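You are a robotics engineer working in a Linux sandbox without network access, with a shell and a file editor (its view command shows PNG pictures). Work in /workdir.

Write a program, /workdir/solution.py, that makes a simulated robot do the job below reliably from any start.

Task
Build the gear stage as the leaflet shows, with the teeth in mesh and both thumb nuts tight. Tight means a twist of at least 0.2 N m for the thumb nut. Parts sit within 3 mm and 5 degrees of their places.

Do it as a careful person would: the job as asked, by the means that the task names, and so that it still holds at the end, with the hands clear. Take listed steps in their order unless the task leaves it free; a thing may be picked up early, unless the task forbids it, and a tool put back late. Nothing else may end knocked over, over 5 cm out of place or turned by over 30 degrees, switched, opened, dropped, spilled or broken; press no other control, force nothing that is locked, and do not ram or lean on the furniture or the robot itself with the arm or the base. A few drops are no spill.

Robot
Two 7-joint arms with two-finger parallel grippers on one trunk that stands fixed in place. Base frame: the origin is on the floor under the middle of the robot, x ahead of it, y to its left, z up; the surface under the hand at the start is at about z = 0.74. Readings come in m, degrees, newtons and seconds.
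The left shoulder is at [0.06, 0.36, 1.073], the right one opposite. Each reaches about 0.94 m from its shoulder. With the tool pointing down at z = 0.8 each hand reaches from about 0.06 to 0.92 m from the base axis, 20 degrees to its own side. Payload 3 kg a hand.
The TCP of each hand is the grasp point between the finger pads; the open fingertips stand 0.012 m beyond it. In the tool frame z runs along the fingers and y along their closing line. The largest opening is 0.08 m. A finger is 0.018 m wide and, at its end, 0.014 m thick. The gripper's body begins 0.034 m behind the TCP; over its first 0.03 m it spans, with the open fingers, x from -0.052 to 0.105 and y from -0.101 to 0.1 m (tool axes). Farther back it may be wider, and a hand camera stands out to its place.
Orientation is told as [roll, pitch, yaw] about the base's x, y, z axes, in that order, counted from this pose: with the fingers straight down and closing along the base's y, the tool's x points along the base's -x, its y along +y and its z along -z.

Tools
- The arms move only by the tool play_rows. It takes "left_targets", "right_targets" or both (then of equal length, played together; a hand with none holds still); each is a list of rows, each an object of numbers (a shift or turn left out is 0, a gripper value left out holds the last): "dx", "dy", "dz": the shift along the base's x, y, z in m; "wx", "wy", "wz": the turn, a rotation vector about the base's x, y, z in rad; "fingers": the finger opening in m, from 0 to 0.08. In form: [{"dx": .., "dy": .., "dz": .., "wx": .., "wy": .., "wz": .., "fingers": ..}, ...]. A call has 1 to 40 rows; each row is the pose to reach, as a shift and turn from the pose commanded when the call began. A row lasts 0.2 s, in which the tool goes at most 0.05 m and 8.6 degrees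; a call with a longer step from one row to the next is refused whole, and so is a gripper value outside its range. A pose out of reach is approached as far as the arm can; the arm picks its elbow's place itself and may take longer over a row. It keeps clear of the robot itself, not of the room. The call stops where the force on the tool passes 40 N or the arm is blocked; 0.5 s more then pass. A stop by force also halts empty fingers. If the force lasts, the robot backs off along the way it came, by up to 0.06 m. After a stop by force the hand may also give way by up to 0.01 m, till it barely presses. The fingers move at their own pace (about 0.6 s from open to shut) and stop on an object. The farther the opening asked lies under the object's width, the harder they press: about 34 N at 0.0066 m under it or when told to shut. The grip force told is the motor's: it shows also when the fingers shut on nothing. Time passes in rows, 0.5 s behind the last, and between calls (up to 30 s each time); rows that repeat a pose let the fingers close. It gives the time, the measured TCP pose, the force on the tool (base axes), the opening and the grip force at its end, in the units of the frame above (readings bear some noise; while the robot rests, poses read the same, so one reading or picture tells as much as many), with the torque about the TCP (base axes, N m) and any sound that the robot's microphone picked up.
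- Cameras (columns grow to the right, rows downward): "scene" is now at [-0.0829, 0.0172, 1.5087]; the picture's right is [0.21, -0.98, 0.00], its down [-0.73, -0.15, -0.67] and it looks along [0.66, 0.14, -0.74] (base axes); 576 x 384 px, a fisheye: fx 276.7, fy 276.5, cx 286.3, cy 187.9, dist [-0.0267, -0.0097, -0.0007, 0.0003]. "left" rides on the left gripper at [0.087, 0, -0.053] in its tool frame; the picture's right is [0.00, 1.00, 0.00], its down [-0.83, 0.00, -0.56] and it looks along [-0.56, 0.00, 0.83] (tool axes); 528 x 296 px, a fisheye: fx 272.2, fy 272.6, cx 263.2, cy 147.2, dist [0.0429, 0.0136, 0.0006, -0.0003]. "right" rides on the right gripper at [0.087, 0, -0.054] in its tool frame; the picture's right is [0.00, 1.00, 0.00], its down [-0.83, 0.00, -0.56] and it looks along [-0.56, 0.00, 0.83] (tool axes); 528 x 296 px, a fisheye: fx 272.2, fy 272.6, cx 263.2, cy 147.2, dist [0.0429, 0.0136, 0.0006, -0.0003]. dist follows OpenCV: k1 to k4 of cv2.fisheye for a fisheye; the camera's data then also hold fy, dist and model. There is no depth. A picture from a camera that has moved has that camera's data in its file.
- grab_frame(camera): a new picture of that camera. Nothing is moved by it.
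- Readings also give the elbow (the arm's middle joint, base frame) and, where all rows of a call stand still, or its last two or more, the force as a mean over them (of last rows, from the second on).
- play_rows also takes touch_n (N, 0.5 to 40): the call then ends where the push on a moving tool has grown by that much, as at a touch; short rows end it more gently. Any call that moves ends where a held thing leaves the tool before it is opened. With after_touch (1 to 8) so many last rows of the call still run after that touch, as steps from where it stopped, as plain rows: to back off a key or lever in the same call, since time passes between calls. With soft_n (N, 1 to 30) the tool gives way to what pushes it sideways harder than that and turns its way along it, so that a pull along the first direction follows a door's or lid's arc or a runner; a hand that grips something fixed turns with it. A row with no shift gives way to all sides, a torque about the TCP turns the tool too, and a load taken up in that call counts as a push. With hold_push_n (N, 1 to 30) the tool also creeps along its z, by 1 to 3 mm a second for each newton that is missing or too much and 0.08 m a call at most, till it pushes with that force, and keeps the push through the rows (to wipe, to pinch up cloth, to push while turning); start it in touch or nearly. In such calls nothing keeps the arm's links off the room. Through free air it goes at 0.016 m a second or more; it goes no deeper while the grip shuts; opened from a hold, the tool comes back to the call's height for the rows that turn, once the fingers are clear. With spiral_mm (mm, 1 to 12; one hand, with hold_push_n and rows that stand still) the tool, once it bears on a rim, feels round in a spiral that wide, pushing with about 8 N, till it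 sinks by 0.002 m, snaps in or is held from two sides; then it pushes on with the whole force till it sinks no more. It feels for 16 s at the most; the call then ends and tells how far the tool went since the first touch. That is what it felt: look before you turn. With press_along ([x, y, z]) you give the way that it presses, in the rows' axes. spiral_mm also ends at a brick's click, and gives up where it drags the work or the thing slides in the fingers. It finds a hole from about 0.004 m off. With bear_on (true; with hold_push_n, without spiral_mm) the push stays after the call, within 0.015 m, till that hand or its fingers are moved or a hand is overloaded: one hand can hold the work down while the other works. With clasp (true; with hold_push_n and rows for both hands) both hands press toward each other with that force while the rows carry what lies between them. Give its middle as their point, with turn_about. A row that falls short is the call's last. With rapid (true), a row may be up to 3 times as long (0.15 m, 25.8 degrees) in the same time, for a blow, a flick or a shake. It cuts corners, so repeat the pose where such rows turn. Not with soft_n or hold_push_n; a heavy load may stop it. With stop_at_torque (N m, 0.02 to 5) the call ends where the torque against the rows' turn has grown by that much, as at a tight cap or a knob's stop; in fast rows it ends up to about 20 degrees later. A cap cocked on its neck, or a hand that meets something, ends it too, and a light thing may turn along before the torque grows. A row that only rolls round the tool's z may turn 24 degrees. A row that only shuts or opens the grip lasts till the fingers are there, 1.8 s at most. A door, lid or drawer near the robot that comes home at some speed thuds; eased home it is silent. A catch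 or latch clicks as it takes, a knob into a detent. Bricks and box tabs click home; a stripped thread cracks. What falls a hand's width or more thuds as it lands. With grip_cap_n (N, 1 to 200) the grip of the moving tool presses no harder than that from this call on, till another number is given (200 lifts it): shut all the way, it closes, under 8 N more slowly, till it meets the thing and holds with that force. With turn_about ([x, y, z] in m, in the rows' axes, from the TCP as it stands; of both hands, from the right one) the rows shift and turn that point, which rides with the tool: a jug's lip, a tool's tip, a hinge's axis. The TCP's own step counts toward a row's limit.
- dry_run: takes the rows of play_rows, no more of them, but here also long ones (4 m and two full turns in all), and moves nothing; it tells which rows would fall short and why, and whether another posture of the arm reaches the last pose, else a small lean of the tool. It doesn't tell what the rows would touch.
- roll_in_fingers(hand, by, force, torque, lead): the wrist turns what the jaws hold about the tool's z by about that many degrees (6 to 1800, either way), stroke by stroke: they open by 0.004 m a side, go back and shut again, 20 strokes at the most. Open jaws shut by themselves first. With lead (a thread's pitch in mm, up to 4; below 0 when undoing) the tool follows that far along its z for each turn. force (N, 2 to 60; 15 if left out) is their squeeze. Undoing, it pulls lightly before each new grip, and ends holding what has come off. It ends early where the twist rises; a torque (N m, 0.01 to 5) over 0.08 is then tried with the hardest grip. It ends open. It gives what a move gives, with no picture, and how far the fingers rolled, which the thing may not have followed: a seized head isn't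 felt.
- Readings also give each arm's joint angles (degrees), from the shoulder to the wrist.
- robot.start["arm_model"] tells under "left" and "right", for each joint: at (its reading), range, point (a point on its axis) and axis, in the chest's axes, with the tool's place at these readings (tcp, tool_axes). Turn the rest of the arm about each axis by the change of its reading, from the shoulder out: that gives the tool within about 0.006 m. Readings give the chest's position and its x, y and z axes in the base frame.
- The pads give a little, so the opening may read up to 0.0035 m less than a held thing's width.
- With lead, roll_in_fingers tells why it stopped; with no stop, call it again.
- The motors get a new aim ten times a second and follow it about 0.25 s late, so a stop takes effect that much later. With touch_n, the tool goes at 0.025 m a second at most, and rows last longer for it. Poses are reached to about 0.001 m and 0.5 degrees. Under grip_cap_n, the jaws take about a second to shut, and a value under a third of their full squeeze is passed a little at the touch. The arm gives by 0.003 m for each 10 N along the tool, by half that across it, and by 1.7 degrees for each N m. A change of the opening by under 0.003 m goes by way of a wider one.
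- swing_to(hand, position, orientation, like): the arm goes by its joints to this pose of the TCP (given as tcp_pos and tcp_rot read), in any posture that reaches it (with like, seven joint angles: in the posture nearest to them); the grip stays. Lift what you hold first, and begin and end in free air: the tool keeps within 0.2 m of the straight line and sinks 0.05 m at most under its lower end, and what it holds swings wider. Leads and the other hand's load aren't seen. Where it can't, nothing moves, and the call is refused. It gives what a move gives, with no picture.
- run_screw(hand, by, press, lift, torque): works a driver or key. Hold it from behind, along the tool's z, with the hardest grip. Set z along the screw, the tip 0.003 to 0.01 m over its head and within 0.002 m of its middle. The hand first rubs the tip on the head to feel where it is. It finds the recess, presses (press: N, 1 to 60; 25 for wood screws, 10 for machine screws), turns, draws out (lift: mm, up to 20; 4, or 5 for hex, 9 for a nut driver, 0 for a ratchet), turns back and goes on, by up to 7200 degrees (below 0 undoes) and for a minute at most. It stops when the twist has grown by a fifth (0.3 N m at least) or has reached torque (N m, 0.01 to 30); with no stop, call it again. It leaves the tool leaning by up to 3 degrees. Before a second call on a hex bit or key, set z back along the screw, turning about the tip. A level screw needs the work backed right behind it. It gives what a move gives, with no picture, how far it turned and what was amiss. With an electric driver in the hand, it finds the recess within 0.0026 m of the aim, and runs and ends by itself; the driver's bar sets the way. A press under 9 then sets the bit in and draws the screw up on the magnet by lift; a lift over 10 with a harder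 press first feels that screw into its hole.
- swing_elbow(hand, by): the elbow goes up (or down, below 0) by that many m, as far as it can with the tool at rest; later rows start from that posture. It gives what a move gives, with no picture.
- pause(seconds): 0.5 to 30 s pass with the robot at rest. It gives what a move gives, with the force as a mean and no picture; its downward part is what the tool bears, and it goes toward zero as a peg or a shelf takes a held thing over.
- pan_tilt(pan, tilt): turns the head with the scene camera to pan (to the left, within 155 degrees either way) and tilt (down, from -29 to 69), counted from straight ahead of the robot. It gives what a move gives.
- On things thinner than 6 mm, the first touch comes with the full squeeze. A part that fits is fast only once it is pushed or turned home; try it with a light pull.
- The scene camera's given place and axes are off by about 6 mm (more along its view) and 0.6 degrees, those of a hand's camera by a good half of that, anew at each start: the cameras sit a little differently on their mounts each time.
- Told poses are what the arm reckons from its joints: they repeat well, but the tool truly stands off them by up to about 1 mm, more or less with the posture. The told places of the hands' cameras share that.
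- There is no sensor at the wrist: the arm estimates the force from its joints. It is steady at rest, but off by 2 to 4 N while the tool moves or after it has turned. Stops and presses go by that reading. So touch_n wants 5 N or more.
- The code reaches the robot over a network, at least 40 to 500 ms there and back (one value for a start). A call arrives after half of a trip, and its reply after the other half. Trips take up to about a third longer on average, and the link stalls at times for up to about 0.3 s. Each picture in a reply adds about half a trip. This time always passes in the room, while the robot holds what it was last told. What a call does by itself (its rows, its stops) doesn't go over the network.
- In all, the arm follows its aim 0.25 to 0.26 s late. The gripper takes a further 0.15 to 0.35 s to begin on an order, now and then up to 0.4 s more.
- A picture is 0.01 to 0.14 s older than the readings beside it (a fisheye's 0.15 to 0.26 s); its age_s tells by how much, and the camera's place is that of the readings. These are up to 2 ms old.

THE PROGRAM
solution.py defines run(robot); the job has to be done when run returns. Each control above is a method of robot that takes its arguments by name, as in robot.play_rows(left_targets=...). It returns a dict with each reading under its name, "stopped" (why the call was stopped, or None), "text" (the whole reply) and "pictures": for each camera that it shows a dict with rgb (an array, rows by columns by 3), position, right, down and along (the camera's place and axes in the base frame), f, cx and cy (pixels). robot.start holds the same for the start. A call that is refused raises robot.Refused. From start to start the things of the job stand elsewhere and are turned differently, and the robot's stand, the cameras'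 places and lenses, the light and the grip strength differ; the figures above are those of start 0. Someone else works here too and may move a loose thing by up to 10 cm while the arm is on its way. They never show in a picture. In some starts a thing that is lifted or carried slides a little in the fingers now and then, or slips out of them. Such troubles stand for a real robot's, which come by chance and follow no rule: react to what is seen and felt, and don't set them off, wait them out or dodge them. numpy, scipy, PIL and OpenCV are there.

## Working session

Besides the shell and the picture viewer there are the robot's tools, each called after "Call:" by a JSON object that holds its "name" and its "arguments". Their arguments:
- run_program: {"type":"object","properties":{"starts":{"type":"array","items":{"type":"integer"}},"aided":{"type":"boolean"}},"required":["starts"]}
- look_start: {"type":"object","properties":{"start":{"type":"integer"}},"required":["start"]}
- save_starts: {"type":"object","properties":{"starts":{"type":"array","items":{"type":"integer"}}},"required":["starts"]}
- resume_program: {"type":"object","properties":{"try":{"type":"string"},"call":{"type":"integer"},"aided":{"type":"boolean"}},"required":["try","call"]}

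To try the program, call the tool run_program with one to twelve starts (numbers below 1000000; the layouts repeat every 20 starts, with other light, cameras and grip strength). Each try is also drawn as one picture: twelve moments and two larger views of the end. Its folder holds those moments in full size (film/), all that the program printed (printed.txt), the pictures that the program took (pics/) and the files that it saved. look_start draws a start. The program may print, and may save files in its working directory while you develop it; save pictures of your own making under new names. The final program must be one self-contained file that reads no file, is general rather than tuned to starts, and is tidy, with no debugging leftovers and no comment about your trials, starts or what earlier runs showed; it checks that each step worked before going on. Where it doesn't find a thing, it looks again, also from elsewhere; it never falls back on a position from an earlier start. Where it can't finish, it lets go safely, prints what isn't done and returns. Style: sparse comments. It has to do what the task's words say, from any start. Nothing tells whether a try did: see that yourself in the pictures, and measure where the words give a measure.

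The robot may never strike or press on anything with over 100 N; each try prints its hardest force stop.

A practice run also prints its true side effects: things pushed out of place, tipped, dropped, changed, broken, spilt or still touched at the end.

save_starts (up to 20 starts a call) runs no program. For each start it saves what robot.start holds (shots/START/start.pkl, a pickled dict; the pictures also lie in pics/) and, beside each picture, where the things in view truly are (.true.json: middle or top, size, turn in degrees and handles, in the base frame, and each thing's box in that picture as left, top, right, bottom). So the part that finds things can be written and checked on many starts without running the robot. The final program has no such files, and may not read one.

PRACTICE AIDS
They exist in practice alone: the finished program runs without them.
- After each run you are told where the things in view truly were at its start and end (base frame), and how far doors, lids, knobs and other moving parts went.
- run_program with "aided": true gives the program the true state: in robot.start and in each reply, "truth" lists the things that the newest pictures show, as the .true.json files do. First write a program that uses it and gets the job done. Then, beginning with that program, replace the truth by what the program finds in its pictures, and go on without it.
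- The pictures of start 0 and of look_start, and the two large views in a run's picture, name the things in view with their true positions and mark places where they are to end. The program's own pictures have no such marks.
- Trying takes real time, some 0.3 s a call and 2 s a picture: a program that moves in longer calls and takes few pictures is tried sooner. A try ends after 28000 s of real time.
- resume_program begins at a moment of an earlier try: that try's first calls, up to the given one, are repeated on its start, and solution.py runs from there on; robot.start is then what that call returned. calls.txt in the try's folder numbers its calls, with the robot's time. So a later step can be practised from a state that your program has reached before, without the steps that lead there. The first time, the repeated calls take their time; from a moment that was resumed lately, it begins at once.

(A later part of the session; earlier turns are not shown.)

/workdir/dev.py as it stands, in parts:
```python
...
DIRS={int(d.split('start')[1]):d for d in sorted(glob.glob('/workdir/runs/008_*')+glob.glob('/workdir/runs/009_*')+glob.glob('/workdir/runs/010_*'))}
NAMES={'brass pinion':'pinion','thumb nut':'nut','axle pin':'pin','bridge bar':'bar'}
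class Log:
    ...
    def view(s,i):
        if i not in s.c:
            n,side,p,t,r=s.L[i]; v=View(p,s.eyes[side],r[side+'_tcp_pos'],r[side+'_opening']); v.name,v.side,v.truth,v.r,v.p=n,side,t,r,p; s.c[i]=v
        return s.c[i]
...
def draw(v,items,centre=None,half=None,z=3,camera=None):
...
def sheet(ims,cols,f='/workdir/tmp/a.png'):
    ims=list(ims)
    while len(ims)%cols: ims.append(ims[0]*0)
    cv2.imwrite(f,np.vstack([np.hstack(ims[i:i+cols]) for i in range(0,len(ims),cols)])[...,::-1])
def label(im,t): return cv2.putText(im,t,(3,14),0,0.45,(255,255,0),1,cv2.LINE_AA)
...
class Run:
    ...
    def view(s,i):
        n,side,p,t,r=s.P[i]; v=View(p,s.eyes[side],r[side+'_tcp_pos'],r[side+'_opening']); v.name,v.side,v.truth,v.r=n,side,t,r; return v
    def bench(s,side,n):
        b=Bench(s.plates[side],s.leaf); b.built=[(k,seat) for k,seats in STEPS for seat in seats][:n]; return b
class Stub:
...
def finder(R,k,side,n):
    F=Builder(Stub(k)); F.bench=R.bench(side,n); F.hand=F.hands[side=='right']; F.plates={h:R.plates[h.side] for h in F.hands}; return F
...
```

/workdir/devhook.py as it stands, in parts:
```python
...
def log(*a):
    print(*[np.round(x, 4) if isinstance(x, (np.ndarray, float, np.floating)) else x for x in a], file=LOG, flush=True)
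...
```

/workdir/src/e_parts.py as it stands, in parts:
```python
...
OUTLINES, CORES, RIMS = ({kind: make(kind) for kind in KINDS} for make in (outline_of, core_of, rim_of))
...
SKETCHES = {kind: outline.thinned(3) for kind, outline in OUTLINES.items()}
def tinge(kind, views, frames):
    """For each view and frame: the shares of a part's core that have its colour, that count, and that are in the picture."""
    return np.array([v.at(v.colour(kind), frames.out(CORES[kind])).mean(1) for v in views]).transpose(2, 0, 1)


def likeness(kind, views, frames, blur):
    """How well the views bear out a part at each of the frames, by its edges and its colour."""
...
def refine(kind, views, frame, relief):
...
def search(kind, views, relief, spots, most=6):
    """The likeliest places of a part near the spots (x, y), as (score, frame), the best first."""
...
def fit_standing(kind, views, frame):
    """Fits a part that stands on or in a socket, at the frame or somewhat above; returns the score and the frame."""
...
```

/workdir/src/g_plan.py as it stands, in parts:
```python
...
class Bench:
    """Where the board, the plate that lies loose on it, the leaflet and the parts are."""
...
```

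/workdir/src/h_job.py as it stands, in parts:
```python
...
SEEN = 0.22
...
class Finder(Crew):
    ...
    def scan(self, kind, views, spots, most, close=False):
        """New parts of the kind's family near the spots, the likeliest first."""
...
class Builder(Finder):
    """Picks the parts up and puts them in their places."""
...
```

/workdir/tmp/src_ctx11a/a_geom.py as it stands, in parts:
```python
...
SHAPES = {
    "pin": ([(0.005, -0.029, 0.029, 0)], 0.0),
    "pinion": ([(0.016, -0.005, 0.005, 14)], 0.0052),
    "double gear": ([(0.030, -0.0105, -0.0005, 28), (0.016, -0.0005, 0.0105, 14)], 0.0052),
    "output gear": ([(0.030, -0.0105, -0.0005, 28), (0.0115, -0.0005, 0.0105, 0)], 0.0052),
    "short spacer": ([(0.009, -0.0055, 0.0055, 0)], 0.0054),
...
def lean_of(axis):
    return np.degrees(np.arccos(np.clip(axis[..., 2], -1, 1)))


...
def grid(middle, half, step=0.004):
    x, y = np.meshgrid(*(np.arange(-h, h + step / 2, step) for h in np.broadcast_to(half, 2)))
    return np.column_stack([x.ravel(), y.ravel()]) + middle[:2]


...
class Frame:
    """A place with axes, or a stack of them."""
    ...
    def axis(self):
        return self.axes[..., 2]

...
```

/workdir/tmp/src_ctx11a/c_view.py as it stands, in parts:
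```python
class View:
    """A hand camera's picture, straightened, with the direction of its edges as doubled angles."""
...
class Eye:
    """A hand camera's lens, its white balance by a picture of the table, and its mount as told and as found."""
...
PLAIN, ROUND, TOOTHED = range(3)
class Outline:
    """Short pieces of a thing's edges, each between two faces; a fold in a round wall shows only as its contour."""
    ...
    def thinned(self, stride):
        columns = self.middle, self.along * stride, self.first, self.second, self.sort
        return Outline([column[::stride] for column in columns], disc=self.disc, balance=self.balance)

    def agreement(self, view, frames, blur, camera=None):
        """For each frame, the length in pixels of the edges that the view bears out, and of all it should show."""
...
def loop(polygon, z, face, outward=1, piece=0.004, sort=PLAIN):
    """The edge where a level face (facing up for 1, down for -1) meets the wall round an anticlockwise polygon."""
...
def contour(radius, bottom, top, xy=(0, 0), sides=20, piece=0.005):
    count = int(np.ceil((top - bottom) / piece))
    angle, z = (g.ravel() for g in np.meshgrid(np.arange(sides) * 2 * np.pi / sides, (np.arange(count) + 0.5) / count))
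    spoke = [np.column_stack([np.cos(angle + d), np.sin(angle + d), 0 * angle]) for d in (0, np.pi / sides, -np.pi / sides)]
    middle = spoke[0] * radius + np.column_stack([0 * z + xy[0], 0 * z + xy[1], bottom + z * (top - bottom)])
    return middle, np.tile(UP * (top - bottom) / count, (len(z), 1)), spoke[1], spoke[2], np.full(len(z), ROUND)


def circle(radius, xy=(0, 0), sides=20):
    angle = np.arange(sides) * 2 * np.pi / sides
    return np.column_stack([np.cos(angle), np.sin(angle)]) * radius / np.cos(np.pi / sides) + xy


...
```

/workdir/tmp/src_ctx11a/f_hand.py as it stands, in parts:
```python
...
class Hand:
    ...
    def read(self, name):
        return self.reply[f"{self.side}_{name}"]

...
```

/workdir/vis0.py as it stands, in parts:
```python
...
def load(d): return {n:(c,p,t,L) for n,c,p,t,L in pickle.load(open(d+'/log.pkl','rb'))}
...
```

```bash
cd /workdir; export PYTHONPATH=$PYTHONPATH:.:tmp; python3 - <<'E'
from dev import *
R=Run('043_start128')
ims=[]
for i in (153,154,155,156,161,164):
    v=R.view(i)
    ims.append(label(draw(v,[],np.array([0.453,0.159,0.762]),55,z=3),str(i)))
sheet(ims,3)
E
cat src/c_view.py
```

```text
class View:
    """A hand camera's picture, straightened, with the direction of its edges as doubled angles."""

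    FOCAL, SIZE = 300.0, (840, 480)
    CENTRE = np.array(SIZE) / 2

    def __init__(self, picture, eye, tcp, opening):
        axes = np.column_stack([picture[k] for k in ("right", "down", "along")])
        self.eye, self.tool = eye, Frame(tcp, Rotation.from_matrix(axes @ eye.told.axes.T).as_matrix())
        self.image = cv2.remap(picture["rgb"], *eye.maps, cv2.INTER_CUBIC, borderMode=cv2.BORDER_REPLICATE)
        self.seen = eye.inside & ~self.cover(eye.mount.inverse(), finger_hulls(opening), 4)
        self.open, self.fields = self.seen, {}

    def without(self, solids):
        """This view with the known things blanked out."""
        rest = copy.copy(self)
        rest.seen = self.seen & ~self.cover(self.camera.inverse(), [s.corners() for s in solids], 1)
        rest.fields = {0: self.field(0) * rest.seen[..., None]}
        return rest

    @property
    def camera(self):
        return self.tool.times(self.eye.mount)

    def pixels(self, local):
        return local[..., :2] / np.maximum(local[..., 2:], 0.01) * self.FOCAL + self.CENTRE

    def cover(self, frame, hulls, grow=0):
        """The pixels that convex sets of points hide; the frame leads from their axes to the camera's."""
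        mask = np.zeros(self.SIZE[::-1], np.uint8)
        for points in hulls:
            local = frame.out(points)
            if (local[:, 2] > 0.01).sum() > 2:
                outline = cv2.convexHull(np.round(self.pixels(local[local[:, 2] > 0.01])).astype(np.int32))
                cv2.fillConvexPoly(mask, outline, 1)
        return cv2.dilate(mask, np.ones((2 * grow + 1,) * 2, np.uint8)) > 0

    def field(self, blur):
        if blur not in self.fields:
            self.fields[blur] = cv2.GaussianBlur(self.field(0), (0, 0), blur) if blur else self.edges()
        return self.fields[blur]

    def colour(self, name):
        """Three layers: where the picture has that colour, where it counts, and where it shows the room."""
        if name not in self.fields:
            smooth = cv2.GaussianBlur(np.float32(self.image) + 8, (0, 0), 1.0) * self.eye.gain
            tint = np.log(smooth / smooth[..., 1:2])
            tests = zip((tint[..., 0], tint[..., 2], smooth[..., 1] - 8), COLOURS[name])
            match = np.all([(low <= value) & (value <= high) for value, (low, high) in tests], 0)
            self.fields[name] = cv2.GaussianBlur(np.float32(np.dstack([match & self.seen, self.seen, self.open])), (0, 0), 1.0)
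        return self.fields[name]

    def clutter(self, straight):
        """Where strong edges lie close together: of many directions as on a round part, or straight ones too."""
        strong = cv2.GaussianBlur(self.field(0) * np.clip(self.field(0)[..., 2:3] / 0.2 - 1.3, 0, 1), (0, 0), 6)
        return strong[..., 2] - (0 if straight else 0.9 * np.hypot(strong[..., 0], strong[..., 1]))

    def at(self, image, points):
        return lookup(image, self.pixels(self.camera.into(points)))

    def edges(self):
        def slopes(blur):
            smooth = cv2.GaussianBlur(np.float32(self.image), (0, 0), blur)
            return cv2.Scharr(smooth, -1, 1, 0) / 32, cv2.Scharr(smooth, -1, 0, 1) / 32

        gx, gy = slopes(0.8)
        xx, yy, xy = (gx * gx).sum(2), (gy * gy).sum(2), (gx * gy).sum(2)
        peak = cv2.GaussianBlur(cv2.dilate(xx + yy, np.ones((3, 3))), (0, 0), 1.0)
        shading = sum((g * g).sum(2) for g in slopes(3.0))
        grain = 6 * np.median((xx + yy)[self.eye.inside]) + 3
        scale = self.seen * np.clip(1 - shading / (peak + 1e-6), 0, 1) / (peak + grain)
        return np.float32(np.dstack([(yy - xx) * scale, -2 * xy * scale, (xx + yy) * scale, self.seen]))


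class Eye:
    """A hand camera's lens, its white balance by a picture of the table, and its mount as told and as found."""

    def __init__(self, picture):
        pixels = picture["rgb"].reshape(-1, 3) + 8.0
        light = pixels[np.argsort(pixels[:, 1])[len(pixels) // 2:-len(pixels) // 10]]
        self.gain = np.float32((167, 168, 160) / np.median(light, 0))
        self.told = self.mount = Frame(CAMERA_PLACE, Rotation.from_euler("xz", (-34.2, 90), degrees=True).as_matrix())
        lens = np.array([[picture["f"], 0, picture["cx"]], [0, picture["fy"], picture["cy"]], [0, 0, 1]])
        plain = np.array([[View.FOCAL, 0, View.CENTRE[0]], [0, View.FOCAL, View.CENTRE[1]], [0, 0, 1]])
        self.maps = cv2.fisheye.initUndistortRectifyMap(lens, np.array(picture["dist"], float), np.eye(3), plain,
                                                        View.SIZE, cv2.CV_32FC1)
        height, width = picture["rgb"].shape[:2]
        self.inside = (np.abs(self.maps[0] - width / 2) < width / 2 - 3) & (np.abs(self.maps[1] - height / 2) < height / 2 - 3)


def finger_hulls(opening):
    a = opening / 2
    tip = corners((-0.009, a, -0.01), (0.009, a + 0.0145, 0.012))
    root = np.vstack([corners((-0.0105, a + 0.002, -0.012), (0.0105, a + 0.017, 0.0)),
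                      corners((-0.0105, a + 0.006, -0.037), (0.0105, a + 0.03, -0.03))])
    return [points * (1, side, 1) for points in (tip, root) for side in (1, -1)]


def corners(low, high):
    return np.array(list(itertools.product(*zip(low, high))), float)


def lookup(image, pixels):
    """The image's values at a table of pixel positions; OpenCV takes only so many columns at once."""
    blocks = np.array_split(np.float32(pixels), pixels.shape[1] // 32000 + 1, axis=1)
    return np.concatenate([cv2.remap(image, block, None, cv2.INTER_LINEAR) for block in blocks], axis=1)


PLAIN, ROUND, TOOTHED = range(3)


class Outline:
    """Short pieces of a thing's edges, each between two faces; a fold in a round wall shows only as its contour."""

    def __init__(self, *pieces, disc=None, balance=0.0):
        self.disc, self.balance = disc, balance
        self.middle, self.along, self.first, self.second, self.sort = (np.float32(np.concatenate(c)) for c in zip(*pieces))
        self.length = 0.5 * np.linalg.norm(self.along[self.sort != ROUND], axis=1).sum()

    def shown(self, eye):
        """Which pieces each eye sees; the disc (radius, height) hides what lies behind it."""
        first, second = (eye @ n.T > (n * self.middle).sum(1) for n in (self.first, self.second))
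        shown = np.where(self.sort == ROUND, first ^ second, first | second)
        if self.disc:
            x, y, z = self.middle.T
            share = (self.disc[1] - z) / (eye[:, 2:] - z + 1e-9)
            shown &= (share < 0) | (np.hypot(x + share * (eye[:, :1] - x), y + share * (eye[:, 1:2] - y)) > self.disc[0])
        return shown

    def thinned(self, stride):
        columns = self.middle, self.along * stride, self.first, self.second, self.sort
        return Outline([column[::stride] for column in columns], disc=self.disc, balance=self.balance)

    def agreement(self, view, frames, blur, camera=None):
        """For each frame, the length in pixels of the edges that the view bears out, and of all it should show."""
        local = (camera or view.camera).inverse().times(frames)
        axes, eye = np.float32(local.axes.swapaxes(1, 2)), np.float32(local.inverse().pos)
        middle, along = self.middle @ axes + np.float32(local.pos[:, None]), self.along @ axes
        depth = np.maximum(middle[..., 2], 0.01)
        x, y = middle[..., 0] / depth, middle[..., 1] / depth
        dx, dy = along[..., 0] - x * along[..., 2], along[..., 1] - y * along[..., 2]
        found = lookup(view.field(blur), np.dstack([x, y]) * np.float32(view.FOCAL) + np.float32(view.CENTRE))
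        square = dx * dx + dy * dy + 1e-12
        length = self.shown(eye) * np.sqrt(square) * (view.FOCAL / depth)
        cos, sin = (dx * dx - dy * dy) / square, 2 * dx * dy / square
        match = found[..., 0] * cos + found[..., 1] * sin
        if blur > 1 and TOOTHED in self.sort:
            mixed = found[..., 2] - np.hypot(found[..., 0], found[..., 1])
            match = np.where(self.sort == TOOTHED, 0.5 * match + mixed, match)
        return [part.sum(1) - self.balance * np.hypot((part * cos).sum(1), (part * sin).sum(1))
                for part in (length * match, length * found[..., 3])]


def loop(polygon, z, face, outward=1, piece=0.004, sort=PLAIN):
    """The edge where a level face (facing up for 1, down for -1) meets the wall round an anticlockwise polygon."""
    a = np.column_stack([polygon, np.full(len(polygon), z)])
    side = np.roll(a, -1, 0) - a
    count = np.ceil(np.linalg.norm(side, axis=1) / piece).astype(int)
    index = np.repeat(np.arange(len(a)), count)
    share = np.concatenate([(np.arange(n) + 0.5) / n for n in count])[:, None]
    middle, along = a[index] + side[index] * share, side[index] / count[index, None]
    wall = unit(middle * (1, 1, 0)) if sort == TOOTHED else unit(np.cross(along, UP))
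    flat = np.tile(UP * face, (len(index), 1))
    return middle, along, flat, wall if outward > 0 else flat, np.full(len(index), sort)


def contour(radius, bottom, top, xy=(0, 0), sides=20, piece=0.005):
    count = int(np.ceil((top - bottom) / piece))
    angle, z = (g.ravel() for g in np.meshgrid(np.arange(sides) * 2 * np.pi / sides, (np.arange(count) + 0.5) / count))
    spoke = [np.column_stack([np.cos(angle + d), np.sin(angle + d), 0 * angle]) for d in (0, np.pi / sides, -np.pi / sides)]
    middle = spoke[0] * radius + np.column_stack([0 * z + xy[0], 0 * z + xy[1], bottom + z * (top - bottom)])
    return middle, np.tile(UP * (top - bottom) / count, (len(z), 1)), spoke[1], spoke[2], np.full(len(z), ROUND)


def circle(radius, xy=(0, 0), sides=20):
    angle = np.arange(sides) * 2 * np.pi / sides
    return np.column_stack([np.cos(angle), np.sin(angle)]) * radius / np.cos(np.pi / sides) + xy


def rectangle(half, xy=(0, 0)):
    return np.array([(1, 1), (-1, 1), (-1, -1), (1, -1)]) * half[:2] + xy


def climb(score, spread, rounds=25, crowd=48, start=None):
    """The parameters with the best score, found by an evolution strategy that adapts its covariance."""
    spread = np.asarray(spread, float)
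    random = np.random.default_rng(1)
    mean, shape = np.zeros(len(spread)) if start is None else np.array(start, float), np.eye(len(spread))
    weights = np.log(crowd // 4 + 0.5) - np.log(np.arange(1, crowd // 4 + 1))
    weights /= weights.sum()
    for _ in range(rounds):
        steps = random.standard_normal((crowd // 2, len(spread))) @ np.linalg.cholesky(shape).T
        steps = np.vstack([steps, -steps])
        best = steps[np.argsort(-score(mean + steps * spread))[:len(weights)]]
        mean = mean + weights @ best * spread
        shape = 0.6 * shape + 0.4 * (best.T * weights) @ best + 1e-12 * np.eye(len(spread))
    return mean, float(score(mean[None])[0])
```

View /workdir/tmp/a.png

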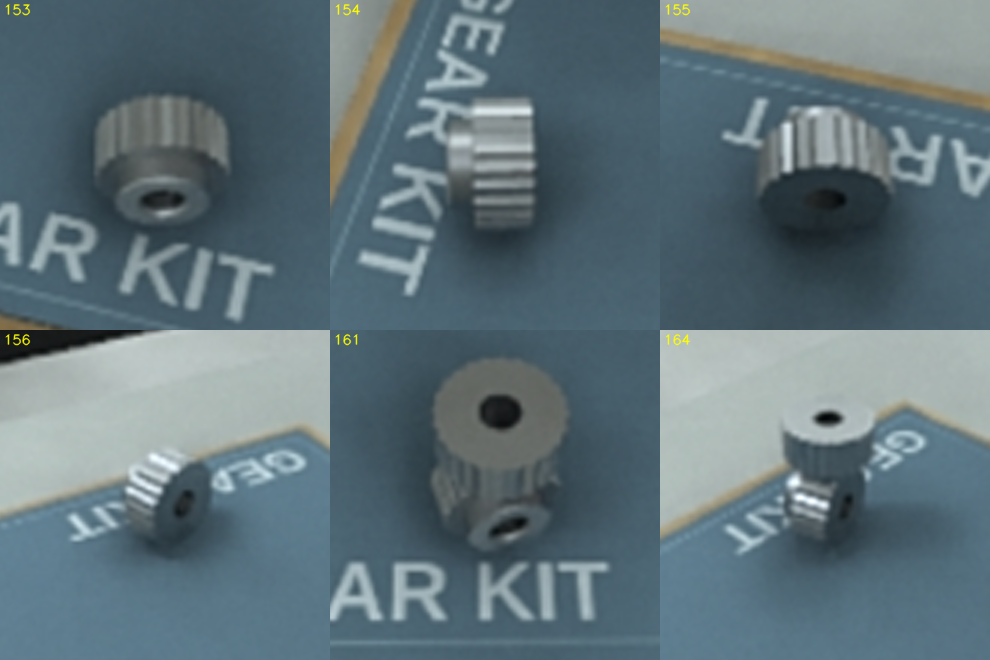

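```bash
cd /workdir; grep -h -E "^ +nut .*tilt (8|9)[0-9]" runs/*/log.txt | awk '{print}' | grep -E "err \[ *-?[0-9]\.[0-9]* +-?[0-9]\.[0-9]* " | head -60; grep -l -E "^ +nut .*lean 90 .*tilt (8|9)[0-9]" runs/*/log.txt; cat src/d_kit.py | head -50
```

```text
      nut 0.32 [ 0.5812 -0.4155  0.7529] lean 90 err [ 0.2 -0.5 -0.1] tilt 90 cpu 0.7
      nut 0.31 [0.3487 0.0774 0.7619] lean 90 err [-1.3 -0.6 -0.1] tilt 90 cpu 0.5
      nut 0.33 [0.3502 0.0785 0.7619] lean 90 err [ 0.2  0.5 -0.1] tilt 90 cpu 0.5
      nut 0.34 [0.3502 0.0773 0.7619] lean 90 err [ 0.2 -0.7 -0.1] tilt 90 cpu 0.5
      nut 0.34 [0.3496 0.0773 0.7619] lean 90 err [-0.4 -0.7 -0.1] tilt 90 cpu 0.5
      nut 0.32 [0.3502 0.078  0.7619] lean 90 err [ 0.2  0.  -0.1] tilt 90 cpu 0.6
      nut 0.32 [0.3503 0.0768 0.7619] lean 90 err [ 0.3 -1.2 -0.1] tilt 90 cpu 0.5
      nut 0.32 [0.3505 0.0784 0.7619] lean 90 err [ 0.5  0.4 -0.1] tilt 90 cpu 0.4
      nut 0.35 [0.3576 0.1616 0.7619] lean 90 err [-0.4  0.6 -0.1] tilt 90 cpu 0.6
      nut 0.24 [0.3546 0.1619 0.7619] lean 90 err [ 3.6 -2.1 -0.1] tilt 90 cpu 0.6
      nut 0.30 [0.3549 0.1633 0.7619] lean 90 err [ 3.9 -0.7 -0.1] tilt 90 cpu 0.5
      nut 0.38 [0.3586 0.1613 0.7619] lean 90 err [-1.4  0.3 -0.1] tilt 90 cpu 0.6
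      nut 0.23 [0.508  0.1087 0.7619] lean 90 err [ 5.   1.7 -0.1] tilt 90 cpu 0.6
      nut 0.26 [0.5082 0.1084 0.7619] lean 90 err [ 5.2  1.4 -0.1] tilt 90 cpu 0.5
      nut 0.30 [0.5037 0.1075 0.7619] lean 90 err [ 0.7  0.5 -0.1] tilt 90 cpu 0.6
      nut 0.14 [ 0.6098 -0.0048  0.7529] lean 90 err [-0.2  0.2 -0.1] tilt 90 
      nut 0.27 [ 0.6099 -0.0056  0.7529] lean 90 err [-0.1 -0.6 -0.1] tilt 90 cpu 0.6
      nut 0.34 [ 0.6097 -0.0052  0.7529] lean 90 err [-0.3 -0.2 -0.1] tilt 90 cpu 0.5
      nut 0.23 [0.3605 0.1623 0.7619] lean 90 err [ 6.5  0.3 -0.1] tilt 90 cpu 0.4
      nut 0.29 [0.3601 0.1623 0.7619] lean 90 err [ 6.1  0.3 -0.1] tilt 90 cpu 0.4
      nut 0.35 [0.357  0.1576 0.7619] lean 90 err [ 0.  -0.4 -0.1] tilt 90 cpu 0.5
      nut 0.20 [ 0.3013 -0.0616  0.7502] lean 34 err [ 0.3 -0.6 -2.8] tilt 90 cpu 5.0
      nut 0.35 [ 0.3009 -0.0605  0.7529] lean 90 err [-0.1  0.5 -0.1] tilt 90 cpu 0.7
      nut 0.31 [0.3629 0.3088 0.7529] lean 90 err [-0.1 -0.2 -0.1] tilt 90 
      nut 0.18 [0.3609 0.3065 0.7529] lean 90 err [-2.1 -2.5 -0.1] tilt 90 cpu 0.8
      nut 0.28 [0.3631 0.3088 0.7529] lean 90 err [ 0.1 -0.2 -0.1] tilt 90 cpu 0.7
      nut 0.20 [ 0.7025 -0.4695  0.7545] lean 76 err [-1.5 -4.5  1.5] tilt 90 cpu 0.7
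      nut 0.30 [ 0.7036 -0.4655  0.7529] lean 90 err [-0.4 -0.5 -0.1] tilt 90 cpu 0.7
      nut 0.32 [ 0.5809 -0.4163  0.7529] lean 90 err [-0.1 -1.3 -0.1] tilt 90 cpu 0.6
      nut 0.16 [0.4572 0.1552 0.7619] lean 90 err [ 4.2 -3.8 -0.1] tilt 90 cpu 0.6
      nut 0.22 [0.4579 0.1593 0.7619] lean 90 err [ 4.9  0.3 -0.1] tilt 90 cpu 0.4
      nut 0.15 [0.4537 0.1605 0.7632] lean 67 err [0.7 1.5 1.2] tilt 90 cpu 0.4
      nut 0.14 [0.4517 0.1581 0.7619] lean 90 err [-1.3 -0.9 -0.1] tilt 90 
      nut 0.19 [0.4533 0.1579 0.7619] lean 90 err [ 0.3 -0.1 -0.1] tilt 90 cpu 0.6
      nut 0.06 [0.451  0.1565 0.7614] lean 38 err [-2.  -1.5 -0.6] tilt 90 cpu 0.7
      nut 0.12 [0.4524 0.1579 0.7608] lean 61 err [-0.6 -0.1 -1.2] tilt 90 cpu 0.5
      nut 0.15 [0.456 0.159 0.759] lean 17 err [ 3.  1. -3.] tilt 90 cpu 0.5
runs/016_start55/log.txt
runs/024_start61/log.txt
runs/026_start84/log.txt
runs/026_start99/log.txt
runs/037_start130/log.txt
runs/038_start134/log.txt
runs/038_start136/log.txt
runs/038_start139/log.txt
runs/042_start135/log.txt
runs/043_start128/log.txt


LEVEL = np.array([1, 1, 0, 0, 0, 4.0])
SHEET = Frame((0, 0, 0), turn((0, LEAFLET_LEAN - np.pi / 2, 0)))


def plate_edges():
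    edges = [loop(rectangle((0.042, 0.1084)), PLATE_RIM, 1, piece=0.008), loop(rectangle((0.0076, 0.0192), LABEL), PLATE_RIM, 1)]
    for y in AXLES.values():
        edges += [loop(circle(0.0111, (0, y)), BUSH_TOP - 0.0003, 1), contour(0.0111, PLATE_RIM + 0.003, BUSH_TOP, (0, y))]
    return edges


def bar_edges(z):
    holes = [circle(0.0044 if y in STUDS else 0.0053, (0, y), 12) for y in (*STUDS, *AXLES.values())]
    edges = [loop(rectangle(BAR_HALF), z + face * BAR_HALF[2], face, piece=0.007) for face in (1, -1)]
    return edges + [loop(hole, z + face * BAR_HALF[2], face, outward=-1) for hole in holes for face in (1, -1)]


def leaflet_outline():
    """The sheet's border, and the panel and the bar of its picture from above."""
    boxes = ((0.149, 0.211), (0.153, 0)), ((0.0345, 0.088), (0.0495, -0.1015)), ((0.012, 0.087), (0.05, -0.102))
    loops = [loop(rectangle(*box), 0, 1, outward=-1, piece=0.012) for box in boxes]
    return Outline(*[(*map(SHEET.out, vectors), sort) for *vectors, sort in loops])


def board_probes(half, middle, on, off):
    """Points that have the board's colour or not, as (colour, points, weights): on the plate, and so far out from a border."""
    on, off = ([loop(rectangle(np.add(half, d), middle), BOARD_TOP, 1, piece=0.06)[0] for d in steps] for steps in (on, off))
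    on, off = np.vstack(on), np.vstack([*off, raised(grid((0, 0), (0.03, 0.09), 0.03), PLATE_RIM)])
    return [("board", np.vstack([on, off]), np.repeat([1.0, -1.0], [len(on), len(off)]))]


def leaflet_probes():
    """The like for the red bars and the blue gears in the leaflet's pictures."""
    red = np.vstack([np.linspace((0.05, -0.045), (0.05, -0.16), 12), np.linspace((0.076, 0.14), (0.067, 0.065), 8),
                     np.linspace((0.157, -0.02), (0.148, -0.085), 4)])
    blue = np.array([(0.141, 0.16), (0.141, 0.142), (0.053, 0.083), (0.053, 0.069), (0.033, -0.135), (0.067, -0.135),
                     (0.116, 0.012)])
    return [(colour, SHEET.out(raised(np.vstack([xy, xy + (d, 0), xy - (d, 0)]), 0)), np.repeat([1.0, -0.5, -0.5], len(xy)))
            for colour, xy, d in (("bar", red, 0.02), ("output gear", blue, 0.022))]


BOARD_EDGE = loop(rectangle((0.1345, 0.3145), (BOARD_X, 0)), BOARD_TOP, 1, piece=0.03)
KIT_OUTLINE, PLATE_OUTLINE, LEAFLET_OUTLINE = Outline(*plate_edges(), BOARD_EDGE), Outline(*plate_edges()), leaflet_outline()
BRIDGED_OUTLINE = Outline(*plate_edges(), *bar_edges(SHOULDER + BAR_HALF[2]))
KIT_PROBES = board_probes(BOARD_HALF, (BOARD_X, 0), (-0.03, -0.012), (0.002, 0.02))
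PLATE_PROBES = board_probes(PLATE_HALF, (0, 0), (0.012, 0.022), (-0.004,))
```

```bash
cd /workdir; export PYTHONPATH=$PYTHONPATH:.:tmp; cat > tmp/nutside.py <<'E'
from dev import *
R=Run('043_start128')
F=finder(R,128,'right',10)
c=np.array([0.453,0.1588,0.762])
V=[R.view(i) for i in (153,154,155,156)]
relief=F.bench.relief('nut')
yaws=np.arange(0,360,3.)
axes=Rotation.from_euler('yz',np.column_stack([90+0*yaws,yaws]),degrees=True).as_matrix()
fr=Frame(np.tile(c,(len(yaws),1)),axes)
s=likeness('nut',V,fr,1.5); print(yaws[s.argmax()],s.max())
val,f=refine('nut',V,fr[s.argmax()],relief); print(val,f.pos,f.axis)
ims=[]
for v in V:
    print([round(float(likeness('nut',[v],f[None],b)[0]),3) for b in (0,1.5,2)], tinge('nut',[v],f[None]).ravel(), OUTLINES['nut'].agreement(v,f[None],0))
    ims.append(draw(v,[(OUTLINES['nut'],f)],c,40,z=4))
for a in (V[:2],V[1:3],V[2:]):
    print(likeness('nut',a,f[None],0), refine('nut',a,f,relief)[0], [(round(p.score,3),p.frame.pos,lean_of(p.frame.axis)) for p in F.scan('nut',a,grid(c,0.018,0.003),1,close=True)])
sheet(ims,4)
E
python3 tmp/nutside.py
```

```text
15.0 0.1140971738146677
0.3114821476146663 [0.45 0.16 0.76] [ 0.96  0.27 -0.05]
[0.381, 0.242, 0.192] [1. 1. 1.] [array([177.06], dtype=float32), array([450.12], dtype=float32)]
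[0.318, 0.065, -0.039] [1. 1. 1.] [array([118.], dtype=float32), array([282.66], dtype=float32)]
[0.151, 0.042, 0.043] [0.5 1.  1. ] [array([118.15], dtype=float32), array([405.68], dtype=float32)]
[0.121, -0.025, -0.053] [0.51 1.   1.  ] [array([73.4], dtype=float32), array([284.91], dtype=float32)]
[0.36] 0.3657954492527687 [(0.318, array([0.46, 0.16, 0.76]), np.float64(90.00000000000227))]
[0.28] 0.2916401744547671 [(0.221, array([0.46, 0.16, 0.76]), np.float64(90.00000000000227))]
[0.15] 0.14056896782415418 [(0.18, array([0.45, 0.15, 0.76]), np.float64(121.02737225334619))]
```

View /workdir/tmp/a.png

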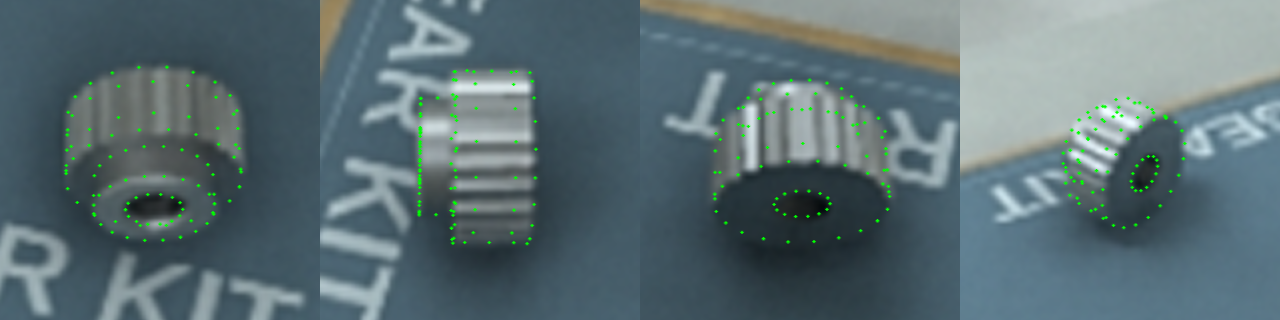

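```bash
cd /workdir; export PYTHONPATH=$PYTHONPATH:.:tmp; cat > tmp/nutset.py <<'E'
from dev import *
out=[]
for d in sorted(glob.glob('runs/*/log.pkl')):
    name=d.split('/')[1]
    if int(name[:3])<16 or not os.path.exists(d.replace('log.pkl','log.txt')): continue
    txt=open(d.replace('log.pkl','log.txt')).read()
    import re
    if not re.search(r'\n +nut .*tilt ([1-9][0-9]+)',txt): continue
    try: R=Run(name)
    except Exception as e: print(name,'skip',e); continue
    prev=None; cnt={}
    for i,(n,side,p,t,r) in enumerate(R.P):
        hit=None
        for o in t or []:
            if o['name']=='thumb nut' and o['tilt']>5 and o['centre'][2]<0.775:
                ray=np.array(o['centre'])-p['position']; dist=np.linalg.norm(ray)
                if dist<0.26 and r[side+'_opening']>0.07 and np.degrees(np.arccos(np.dot(ray/dist,p['along'])))<14: hit=o
        if hit and prev and prev[0]==i-1 and prev[1]==side and np.allclose(prev[2]['centre'],hit['centre'],atol=0.0015):
            others=[o for o in t if o['name']=='thumb nut' and o is not hit and np.linalg.norm(np.subtract(o['centre'],hit['centre']))<0.03]
            if not others:
                out.append(dict(name=name,idx=(i-1,i),side=side,centre=hit['centre'],tilt=hit['tilt'],yaw=hit['yaw'],P=[R.P[i-1],R.P[i]],first=[q for q in R.P[:2] if q[1]==side][0][2],mount=(R.eyes[side].mount.pos,R.eyes[side].mount.axes),plate=(R.plates[side].pos,R.plates[side].axes),leaf=(R.leaf.pos,R.leaf.axes)))
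                cnt[hit['tilt']]=cnt.get(hit['tilt'],0)+1
        prev=(i,side,hit) if hit else None
    print(name,cnt)
pickle.dump(out,open('tmp/nutset.pkl','wb')); print(len(out))
E
python3 tmp/nutset.py; cat src/b_room.py | head -70
```

```text
016_start26 {12: 1}
016_start42 {}
016_start55 {90: 1}
017_start43 {}
017_start52 {}
020_start52 {}
021_start62 {50: 1}
021_start68 {12: 1}
021_start76 {52: 1}
024_start61 {180: 2, 90: 7}
024_start63 {12: 1}
024_start67 {51: 1}
024_start72 {12: 1}
026_start84 {180: 4, 90: 4}
026_start86 {12: 1}
026_start99 {180: 1, 90: 3}
027_start86 {}
028_start86 {}
037_start125 {12: 1}
037_start130 {90: 5, 180: 1}
037_start132 {}
038_start126 {34: 1}
038_start131 {13: 1}
038_start134 {90: 1}
038_start136 {90: 2}
038_start139 {90: 2}
042_start127 {34: 1}
042_start128 {}
042_start133 {59: 1}
042_start135 {}
043_start127 {52: 1}
043_start128 {180: 2, 90: 3, 13: 1}
53


class Box:
    def __init__(self, frame, middle, half, margin=0.0):
        self.frame, self.half, self.margin = frame.times(Frame(middle)), np.array(half, float), margin
        self.reach = np.linalg.norm(half)

    def excess(self, local):
        return np.abs(local) - self.half

    def corners(self):
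        return self.frame.out(corners(-self.half, self.half))

    def distance(self, points):
        q = self.excess(self.frame.into(points))
        return np.linalg.norm(np.maximum(q, 0), axis=-1) + np.minimum(q.max(-1), 0) - self.margin


class Cylinder(Box):
    def __init__(self, frame, xy, radius, bottom, top, margin=0.0):
        super().__init__(frame, (*xy, (bottom + top) / 2), (radius, (top - bottom) / 2), margin)

    def excess(self, local):
        return np.stack([np.hypot(local[..., 0], local[..., 1]), np.abs(local[..., 2])], -1) - self.half

    def corners(self):
        return self.frame.out([(*xy, z * self.half[1]) for xy in circle(self.half[0], sides=16) for z in (-1, 1)])


def solids_of(kind, frame):
    if kind == "bar":
        return [Box(frame, (0, 0, 0), BAR_HALF)]
    return [Cylinder(frame, (0, 0), r, bottom, top) for r, bottom, top, _ in SHAPES[kind][0]]


def plate_solids(plate):
    solids = [Box(plate, (0, 0, PLATE_TOP / 2), (*PLATE_HALF, PLATE_TOP / 2))]
    solids += [Cylinder(plate, (0, y), 0.011, 0, BUSH_TOP) for y in AXLES.values()]
    return solids + [Cylinder(plate, (0, y), r, 0, top) for y in STUDS for r, top in ((0.008, SHOULDER), (0.004, STUD_TOP))]


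def holder_solids(board):
    solids = [Cylinder(board, xy, 0.012, 0, HOLDER_TOP) for xy in HOLDERS]
    return solids + [Box(board, (BAR_X, y, BAR_REST / 2), (0.026, 0.005, BAR_REST / 2)) for y in (-0.06, 0.06)]


def ground_solids(board):
    return [Box(board, (0, 0, -0.1), (2, 2, 0.1)), Box(board, (BOARD_X, 0, 0), (*BOARD_HALF, BOARD_TOP))]


def leaflet_solids(leaflet, margin=LEAFLET_MARGIN):
    """The leaflet's frame lies on the middle of its lower edge, with x pointing behind it."""
    sheet = leaflet.times(Frame((0, 0, 0), turn((0, LEAFLET_LEAN, 0))))
    return [Box(sheet, (0.02, 0, LEAFLET_LENGTH / 2), (0.02, LEAFLET_HALF, LEAFLET_LENGTH / 2), margin),
            Box(leaflet, (0.17, 0, 0.12), (0.03, LEAFLET_HALF, 0.12), margin)]


def box_skin(low, high, spacing):
    ticks = [np.linspace(a, b, int(np.ceil((b - a) / spacing)) + 1) for a, b in zip(low, high)]
    points = np.stack(np.meshgrid(*ticks, indexing="ij"), -1).reshape(-1, 3)
    return points[(np.isclose(points, low) | np.isclose(points, high)).any(1)]


def round_skin(radius, bottom, top, spacing):
    a = np.linspace(0, 2 * np.pi, int(2 * np.pi * radius / spacing) + 4)
    z = np.linspace(bottom, top, int((top - bottom) / spacing) + 2)
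    return np.array([(radius * np.cos(t), radius * np.sin(t), h) for t in a for h in z])


def body_skin(spacing):
```

```bash
cd /workdir; export PYTHONPATH=$PYTHONPATH:.:tmp; cat > tmp/evalnut.py <<'E'
import dev,sys
from dev import *
S=pickle.load(open('tmp/nutset.pkl','rb'))
def views(s):
    eye=Eye(s['first']); eye.mount=Frame(*s['mount'])
    return [View(p,eye,r[side+'_tcp_pos'],r[side+'_opening']) for n,side,p,t,r in s['P']]
def fnd(s):
    F=Builder(Stub(0)); F.bench=Bench(Frame(*s['plate']),Frame(*s['leaf'])); F.hand=F.hands[0]; return F
def evaluate(sel=lambda s:True,show=True):
    res=[]
    for k,s in enumerate(S):
        if not sel(s): continue
        V=views(s); F=fnd(s); c=np.array(s['centre'])
        t=time.process_time()
        P=F.scan('nut',V,grid(c+(0.0011,-0.0007,0),0.018,0.003),1,close=True)
        if not P: print(k,s['name'],s['idx'],'NONE'); continue
        p=P[0]; e=(p.frame.pos-c)*1e3; fs=fit_standing('nut',V[-1:],p.frame)[0]
        ok=np.linalg.norm(e)<2.5 and abs(lean_of(p.frame.axis)-s['tilt'])<12
        res.append((ok,p.score>SEEN+0.05 and fs>0.1))
        if show: print(k,s['name'],s['idx'],'tilt',s['tilt'],'score %.2f fs %.2f lean %.0f'%(p.score,fs,lean_of(p.frame.axis)),'az %.0f'%np.degrees(np.arctan2(*p.frame.axis[1::-1])),np.round(e,1),'' if ok else 'WRONG','' if res[-1][1] else 'rejected','%.1fs'%(time.process_time()-t))
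    r=np.array(res); print('right&accepted',(r[:,0]&r[:,1]).sum(),'right rejected',(r[:,0]&~r[:,1]).sum(),'wrong accepted',(~r[:,0]&r[:,1]).sum(),'wrong rejected',(~r[:,0]&~r[:,1]).sum())
if __name__=='__main__': evaluate()
E
python3 tmp/evalnut.py; grep -n '"nut"' src/a_geom.py src/b_room.py
```

```text
0 016_start26 (67, 68) tilt 12 score 0.44 fs 0.44 lean 11 az 168 [-0.6 -1.3 -1.4]   1.4s
1 016_start55 (69, 70) tilt 90 score 0.32 fs 0.31 lean 90 az -70 [ 0.2 -0.5 -0.1]   1.4s
2 021_start62 (105, 106) tilt 50 score 0.29 fs 0.20 lean 49 az -172 [-1.   0.6 -1.6]   1.5s
3 021_start68 (65, 66) tilt 12 score 0.38 fs 0.38 lean 12 az 14 [-0.2 -0.7 -1.7]   1.4s
4 021_start76 (73, 74) tilt 52 score 0.31 fs 0.25 lean 50 az -93 [-0.2 -0.5 -1.2]   1.2s
5 024_start61 (83, 84) tilt 180 score 0.41 fs 0.48 lean 180 az 17 [-0.3 -0.   0. ]   1.5s
6 024_start61 (88, 89) tilt 180 score 0.43 fs 0.47 lean 180 az 36 [-1.  -0.4  0. ]   1.3s
7 024_start61 (90, 91) tilt 90 score 0.31 fs 0.24 lean 90 az 13 [-1.3 -0.5 -0.1]   0.8s
8 024_start61 (95, 96) tilt 90 score 0.25 fs 0.27 lean 90 az 9 [ 2.   1.1 -0.1]  rejected 0.8s
9 024_start61 (100, 101) tilt 90 score 0.34 fs 0.31 lean 90 az 14 [ 0.2 -0.8 -0.1]   0.8s
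10 024_start61 (105, 106) tilt 90 score 0.34 fs 0.37 lean 90 az 15 [-0.4 -0.7 -0.1]   0.9s
11 024_start61 (110, 111) tilt 90 score 0.32 fs 0.24 lean 90 az 13 [ 0.2  0.1 -0.1]   0.8s
12 024_start61 (115, 116) tilt 90 score 0.32 fs 0.24 lean 90 az 16 [ 0.3 -1.2 -0.1]   0.6s
13 024_start61 (120, 121) tilt 90 score 0.22 fs 0.14 lean 90 az -167 [ 5.3  1.6 -0.1] WRONG rejected 0.5s
14 024_start63 (79, 80) tilt 12 score 0.42 fs 0.41 lean 12 az 3 [ 0.5  0.4 -1.5]   1.3s
15 024_start67 (78, 79) tilt 51 score 0.40 fs 0.46 lean 51 az -92 [ 0.3 -0.1 -1.4]   1.3s
16 024_start72 (89, 90) tilt 12 score 0.51 fs 0.54 lean 13 az 172 [-0.3  0.5 -1.3]   1.3s
17 026_start84 (68, 69) tilt 180 score 0.44 fs 0.50 lean 180 az 34 [-0.4  0.9  0. ]   1.5s
18 026_start84 (75, 76) tilt 180 score 0.41 fs 0.34 lean 180 az -74 [-0.5  0.4  0. ]   1.7s
19 026_start84 (77, 78) tilt 90 score 0.35 fs 0.31 lean 90 az -150 [-0.5  0.5 -0.1]   1.0s
20 026_start84 (92, 93) tilt 180 score 0.53 fs 0.51 lean 180 az 94 [-0.9  0.  -0. ]   0.8s
21 026_start84 (94, 95) tilt 90 score 0.33 fs 0.23 lean 90 az 1 [-1.2 -1.  -0.1]   0.9s
22 026_start84 (95, 96) tilt 90 score 0.30 fs 0.29 lean 90 az 179 [ 3.9 -0.7 -0.1] WRONG  1.1s
23 026_start84 (97, 98) tilt 180 score 0.49 fs 0.53 lean 180 az 60 [-0.7 -0.  -0. ]   0.9s
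24 026_start84 (99, 100) tilt 90 score 0.38 fs 0.24 lean 90 az 138 [-1.4  0.3 -0.1]   0.9s
25 026_start86 (94, 95) tilt 12 score 0.50 fs 0.49 lean 13 az 169 [-0.2 -1.  -1.3]   1.0s
26 026_start99 (74, 75) tilt 180 score 0.48 fs 0.49 lean 180 az 37 [0.6 0.4 0. ]   1.2s
27 026_start99 (76, 77) tilt 90 score 0.23 fs 0.31 lean 90 az -164 [ 5.   1.7 -0.1] WRONG rejected 0.8s
28 026_start99 (77, 78) tilt 90 score 0.26 fs 0.22 lean 90 az -165 [ 5.2  1.4 -0.1] WRONG rejected 0.9s
29 026_start99 (78, 79) tilt 90 score 0.30 fs 0.29 lean 90 az 17 [ 0.7  0.4 -0.1]   1.0s
30 037_start125 (78, 79) tilt 12 score 0.36 fs 0.37 lean 10 az -1 [-0.6  1.  -1.2]   1.1s
31 037_start130 (71, 72) tilt 90 score 0.27 fs 0.27 lean 90 az 0 [-0.1 -0.6 -0.1]  rejected 1.2s
32 037_start130 (72, 73) tilt 90 score 0.19 fs 0.21 lean 125 az 105 [-1.3  5.2  1.9] WRONG rejected 1.0s
33 037_start130 (74, 75) tilt 90 score 0.23 fs 0.31 lean 90 az -167 [ 6.5  0.3 -0.1] WRONG rejected 0.7s
34 037_start130 (75, 76) tilt 90 score 0.29 fs 0.27 lean 90 az -169 [ 6.1  0.3 -0.1] WRONG  0.9s
35 037_start130 (77, 78) tilt 180 score 0.49 fs 0.50 lean 180 az -6 [-0.2 -0.2 -0. ]   0.8s
36 037_start130 (79, 80) tilt 90 score 0.35 fs 0.32 lean 90 az 135 [ 0.  -0.4 -0.1]   0.8s
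37 038_start126 (77, 78) tilt 34 score 0.34 fs 0.37 lean 33 az -16 [ 0.4  0.8 -0.9]   1.1s
38 038_start131 (72, 73) tilt 13 score 0.50 fs 0.56 lean 13 az -87 [ 0.4  0.8 -1.3]   1.0s
39 038_start134 (77, 78) tilt 90 score 0.35 fs 0.31 lean 90 az 178 [-0.1  0.5 -0.1]   0.9s
40 038_start136 (74, 75) tilt 90 score 0.18 fs 0.19 lean 90 az 33 [-2.1 -2.5 -0.1] WRONG rejected 1.0s
41 038_start136 (75, 76) tilt 90 score 0.14 fs 0.14 lean 65 az -53 [ 1.  -2.7 -0.3] WRONG rejected 1.0s
42 038_start139 (72, 73) tilt 90 score 0.20 fs 0.16 lean 76 az 98 [-1.5 -4.5  1.5] WRONG rejected 1.0s
43 038_start139 (73, 74) tilt 90 score 0.30 fs 0.36 lean 90 az -84 [-0.4 -0.5 -0.1]   1.0s
44 042_start127 (70, 71) tilt 34 score 0.42 fs 0.34 lean 33 az 165 [ 0.9  0.1 -0.5]   0.9s
45 042_start133 (70, 71) tilt 59 score 0.42 fs 0.45 lean 59 az -89 [-0.6  0.5 -0.6]   0.9s
46 043_start127 (166, 167) tilt 52 score 0.40 fs 0.46 lean 52 az -93 [-0.4  0.1 -1.2]   0.9s
47 043_start128 (149, 150) tilt 180 score 0.51 fs 0.54 lean 180 az 28 [-0.1 -0.  -0. ]   0.6s
48 043_start128 (151, 152) tilt 180 score 0.49 fs 0.47 lean 180 az -31 [-0.1 -0.3 -0. ]   0.4s
49 043_start128 (153, 154) tilt 90 score 0.16 fs 0.04 lean 90 az 108 [ 4.1 -3.9 -0.1] WRONG rejected 0.8s
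50 043_start128 (154, 155) tilt 90 score 0.15 fs 0.09 lean 90 az 35 [-1.9 -5.7 -0.1] WRONG rejected 0.7s
51 043_start128 (155, 156) tilt 90 score 0.16 fs 0.12 lean 54 az -144 [-5.  -1.9 -1.8] WRONG rejected 0.7s
52 043_start128 (159, 160) tilt 13 score 0.35 fs 0.33 lean 10 az 1 [-0.4 -0.  -0.7]   0.9s
right&accepted 38 right rejected 2 wrong accepted 2 wrong rejected 11
src/a_geom.py:36:    "nut": ([(0.0087, -0.008, -0.003, 0), (0.0128, -0.003, 0.008, 0)], 0.0041),
src/a_geom.py:41:         "short spacer": (0.008, 0.018), "long spacer": (0.0065, 0.018), "nut": (0.0075, 0.0256), "bar": (0.006, 0.028)}
src/a_geom.py:46:    "pin": STEEL, "nut": STEEL, "short spacer": BLACK, "long spacer": BLACK,
```

```bash
cd /workdir; export PYTHONPATH=$PYTHONPATH:.:tmp; cat > tmp/nut_try.py <<'E'
import dev,sys
from dev import *
import evalnut
G=dev.__dict__
def outline(rib=0.5,sort=PLAIN,sides=16):
    tiers,bore=SHAPES['nut']; pieces=[]
    for k,(radius,bottom,top,count) in enumerate(tiers):
        pieces+=[loop(circle(radius),z,face,piece=0.006,sort=sort if k else PLAIN) for z,face in ((top,1),(bottom,-1))]
        pieces+=[contour(radius,bottom,top)]
    for z,face in (tiers[0][1],-1),(tiers[-1][2],1):
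        middle,along,*faces=loop(circle(bore,sides=14),z,face,outward=-1); pieces.append((middle,along*3,*faces))
    middle,along,first,second,_=contour(*tiers[-1][:3],sides=sides,piece=0.006)
    pieces.append((middle,along*rib,first,first,np.zeros(len(middle))))
    radius,bottom,top,count=max(tiers)
    return Outline(*pieces,disc=(radius-0.0005,(bottom+top)/2),balance=0.8)
def use(o,sk=None): OUTLINES['nut']=o; SKETCHES['nut']=(sk or o).thinned(3)
if __name__=='__main__':
    lying=lambda s:s['tilt']==90
    for name,o in (('base',outline()),('toothed',outline(sort=TOOTHED))):
        use(o); print(name,end=' '); evalnut.evaluate(lying,False)
    use(outline()); SKETCHES['nut']=outline(); print('unthinned',end=' '); evalnut.evaluate(lying,False)
    o=outline(sort=TOOTHED); use(o); SKETCHES['nut']=o; print('toothed unthinned',end=' '); evalnut.evaluate(lying,False)
E
python3 tmp/nut_try.py
```

```text
base right&accepted 13 right rejected 2 wrong accepted 2 wrong rejected 11
toothed right&accepted 19 right rejected 1 wrong accepted 1 wrong rejected 7
unthinned right&accepted 12 right rejected 1 wrong accepted 3 wrong rejected 12
toothed unthinned right&accepted 21 right rejected 1 wrong accepted 0 wrong rejected 6
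```

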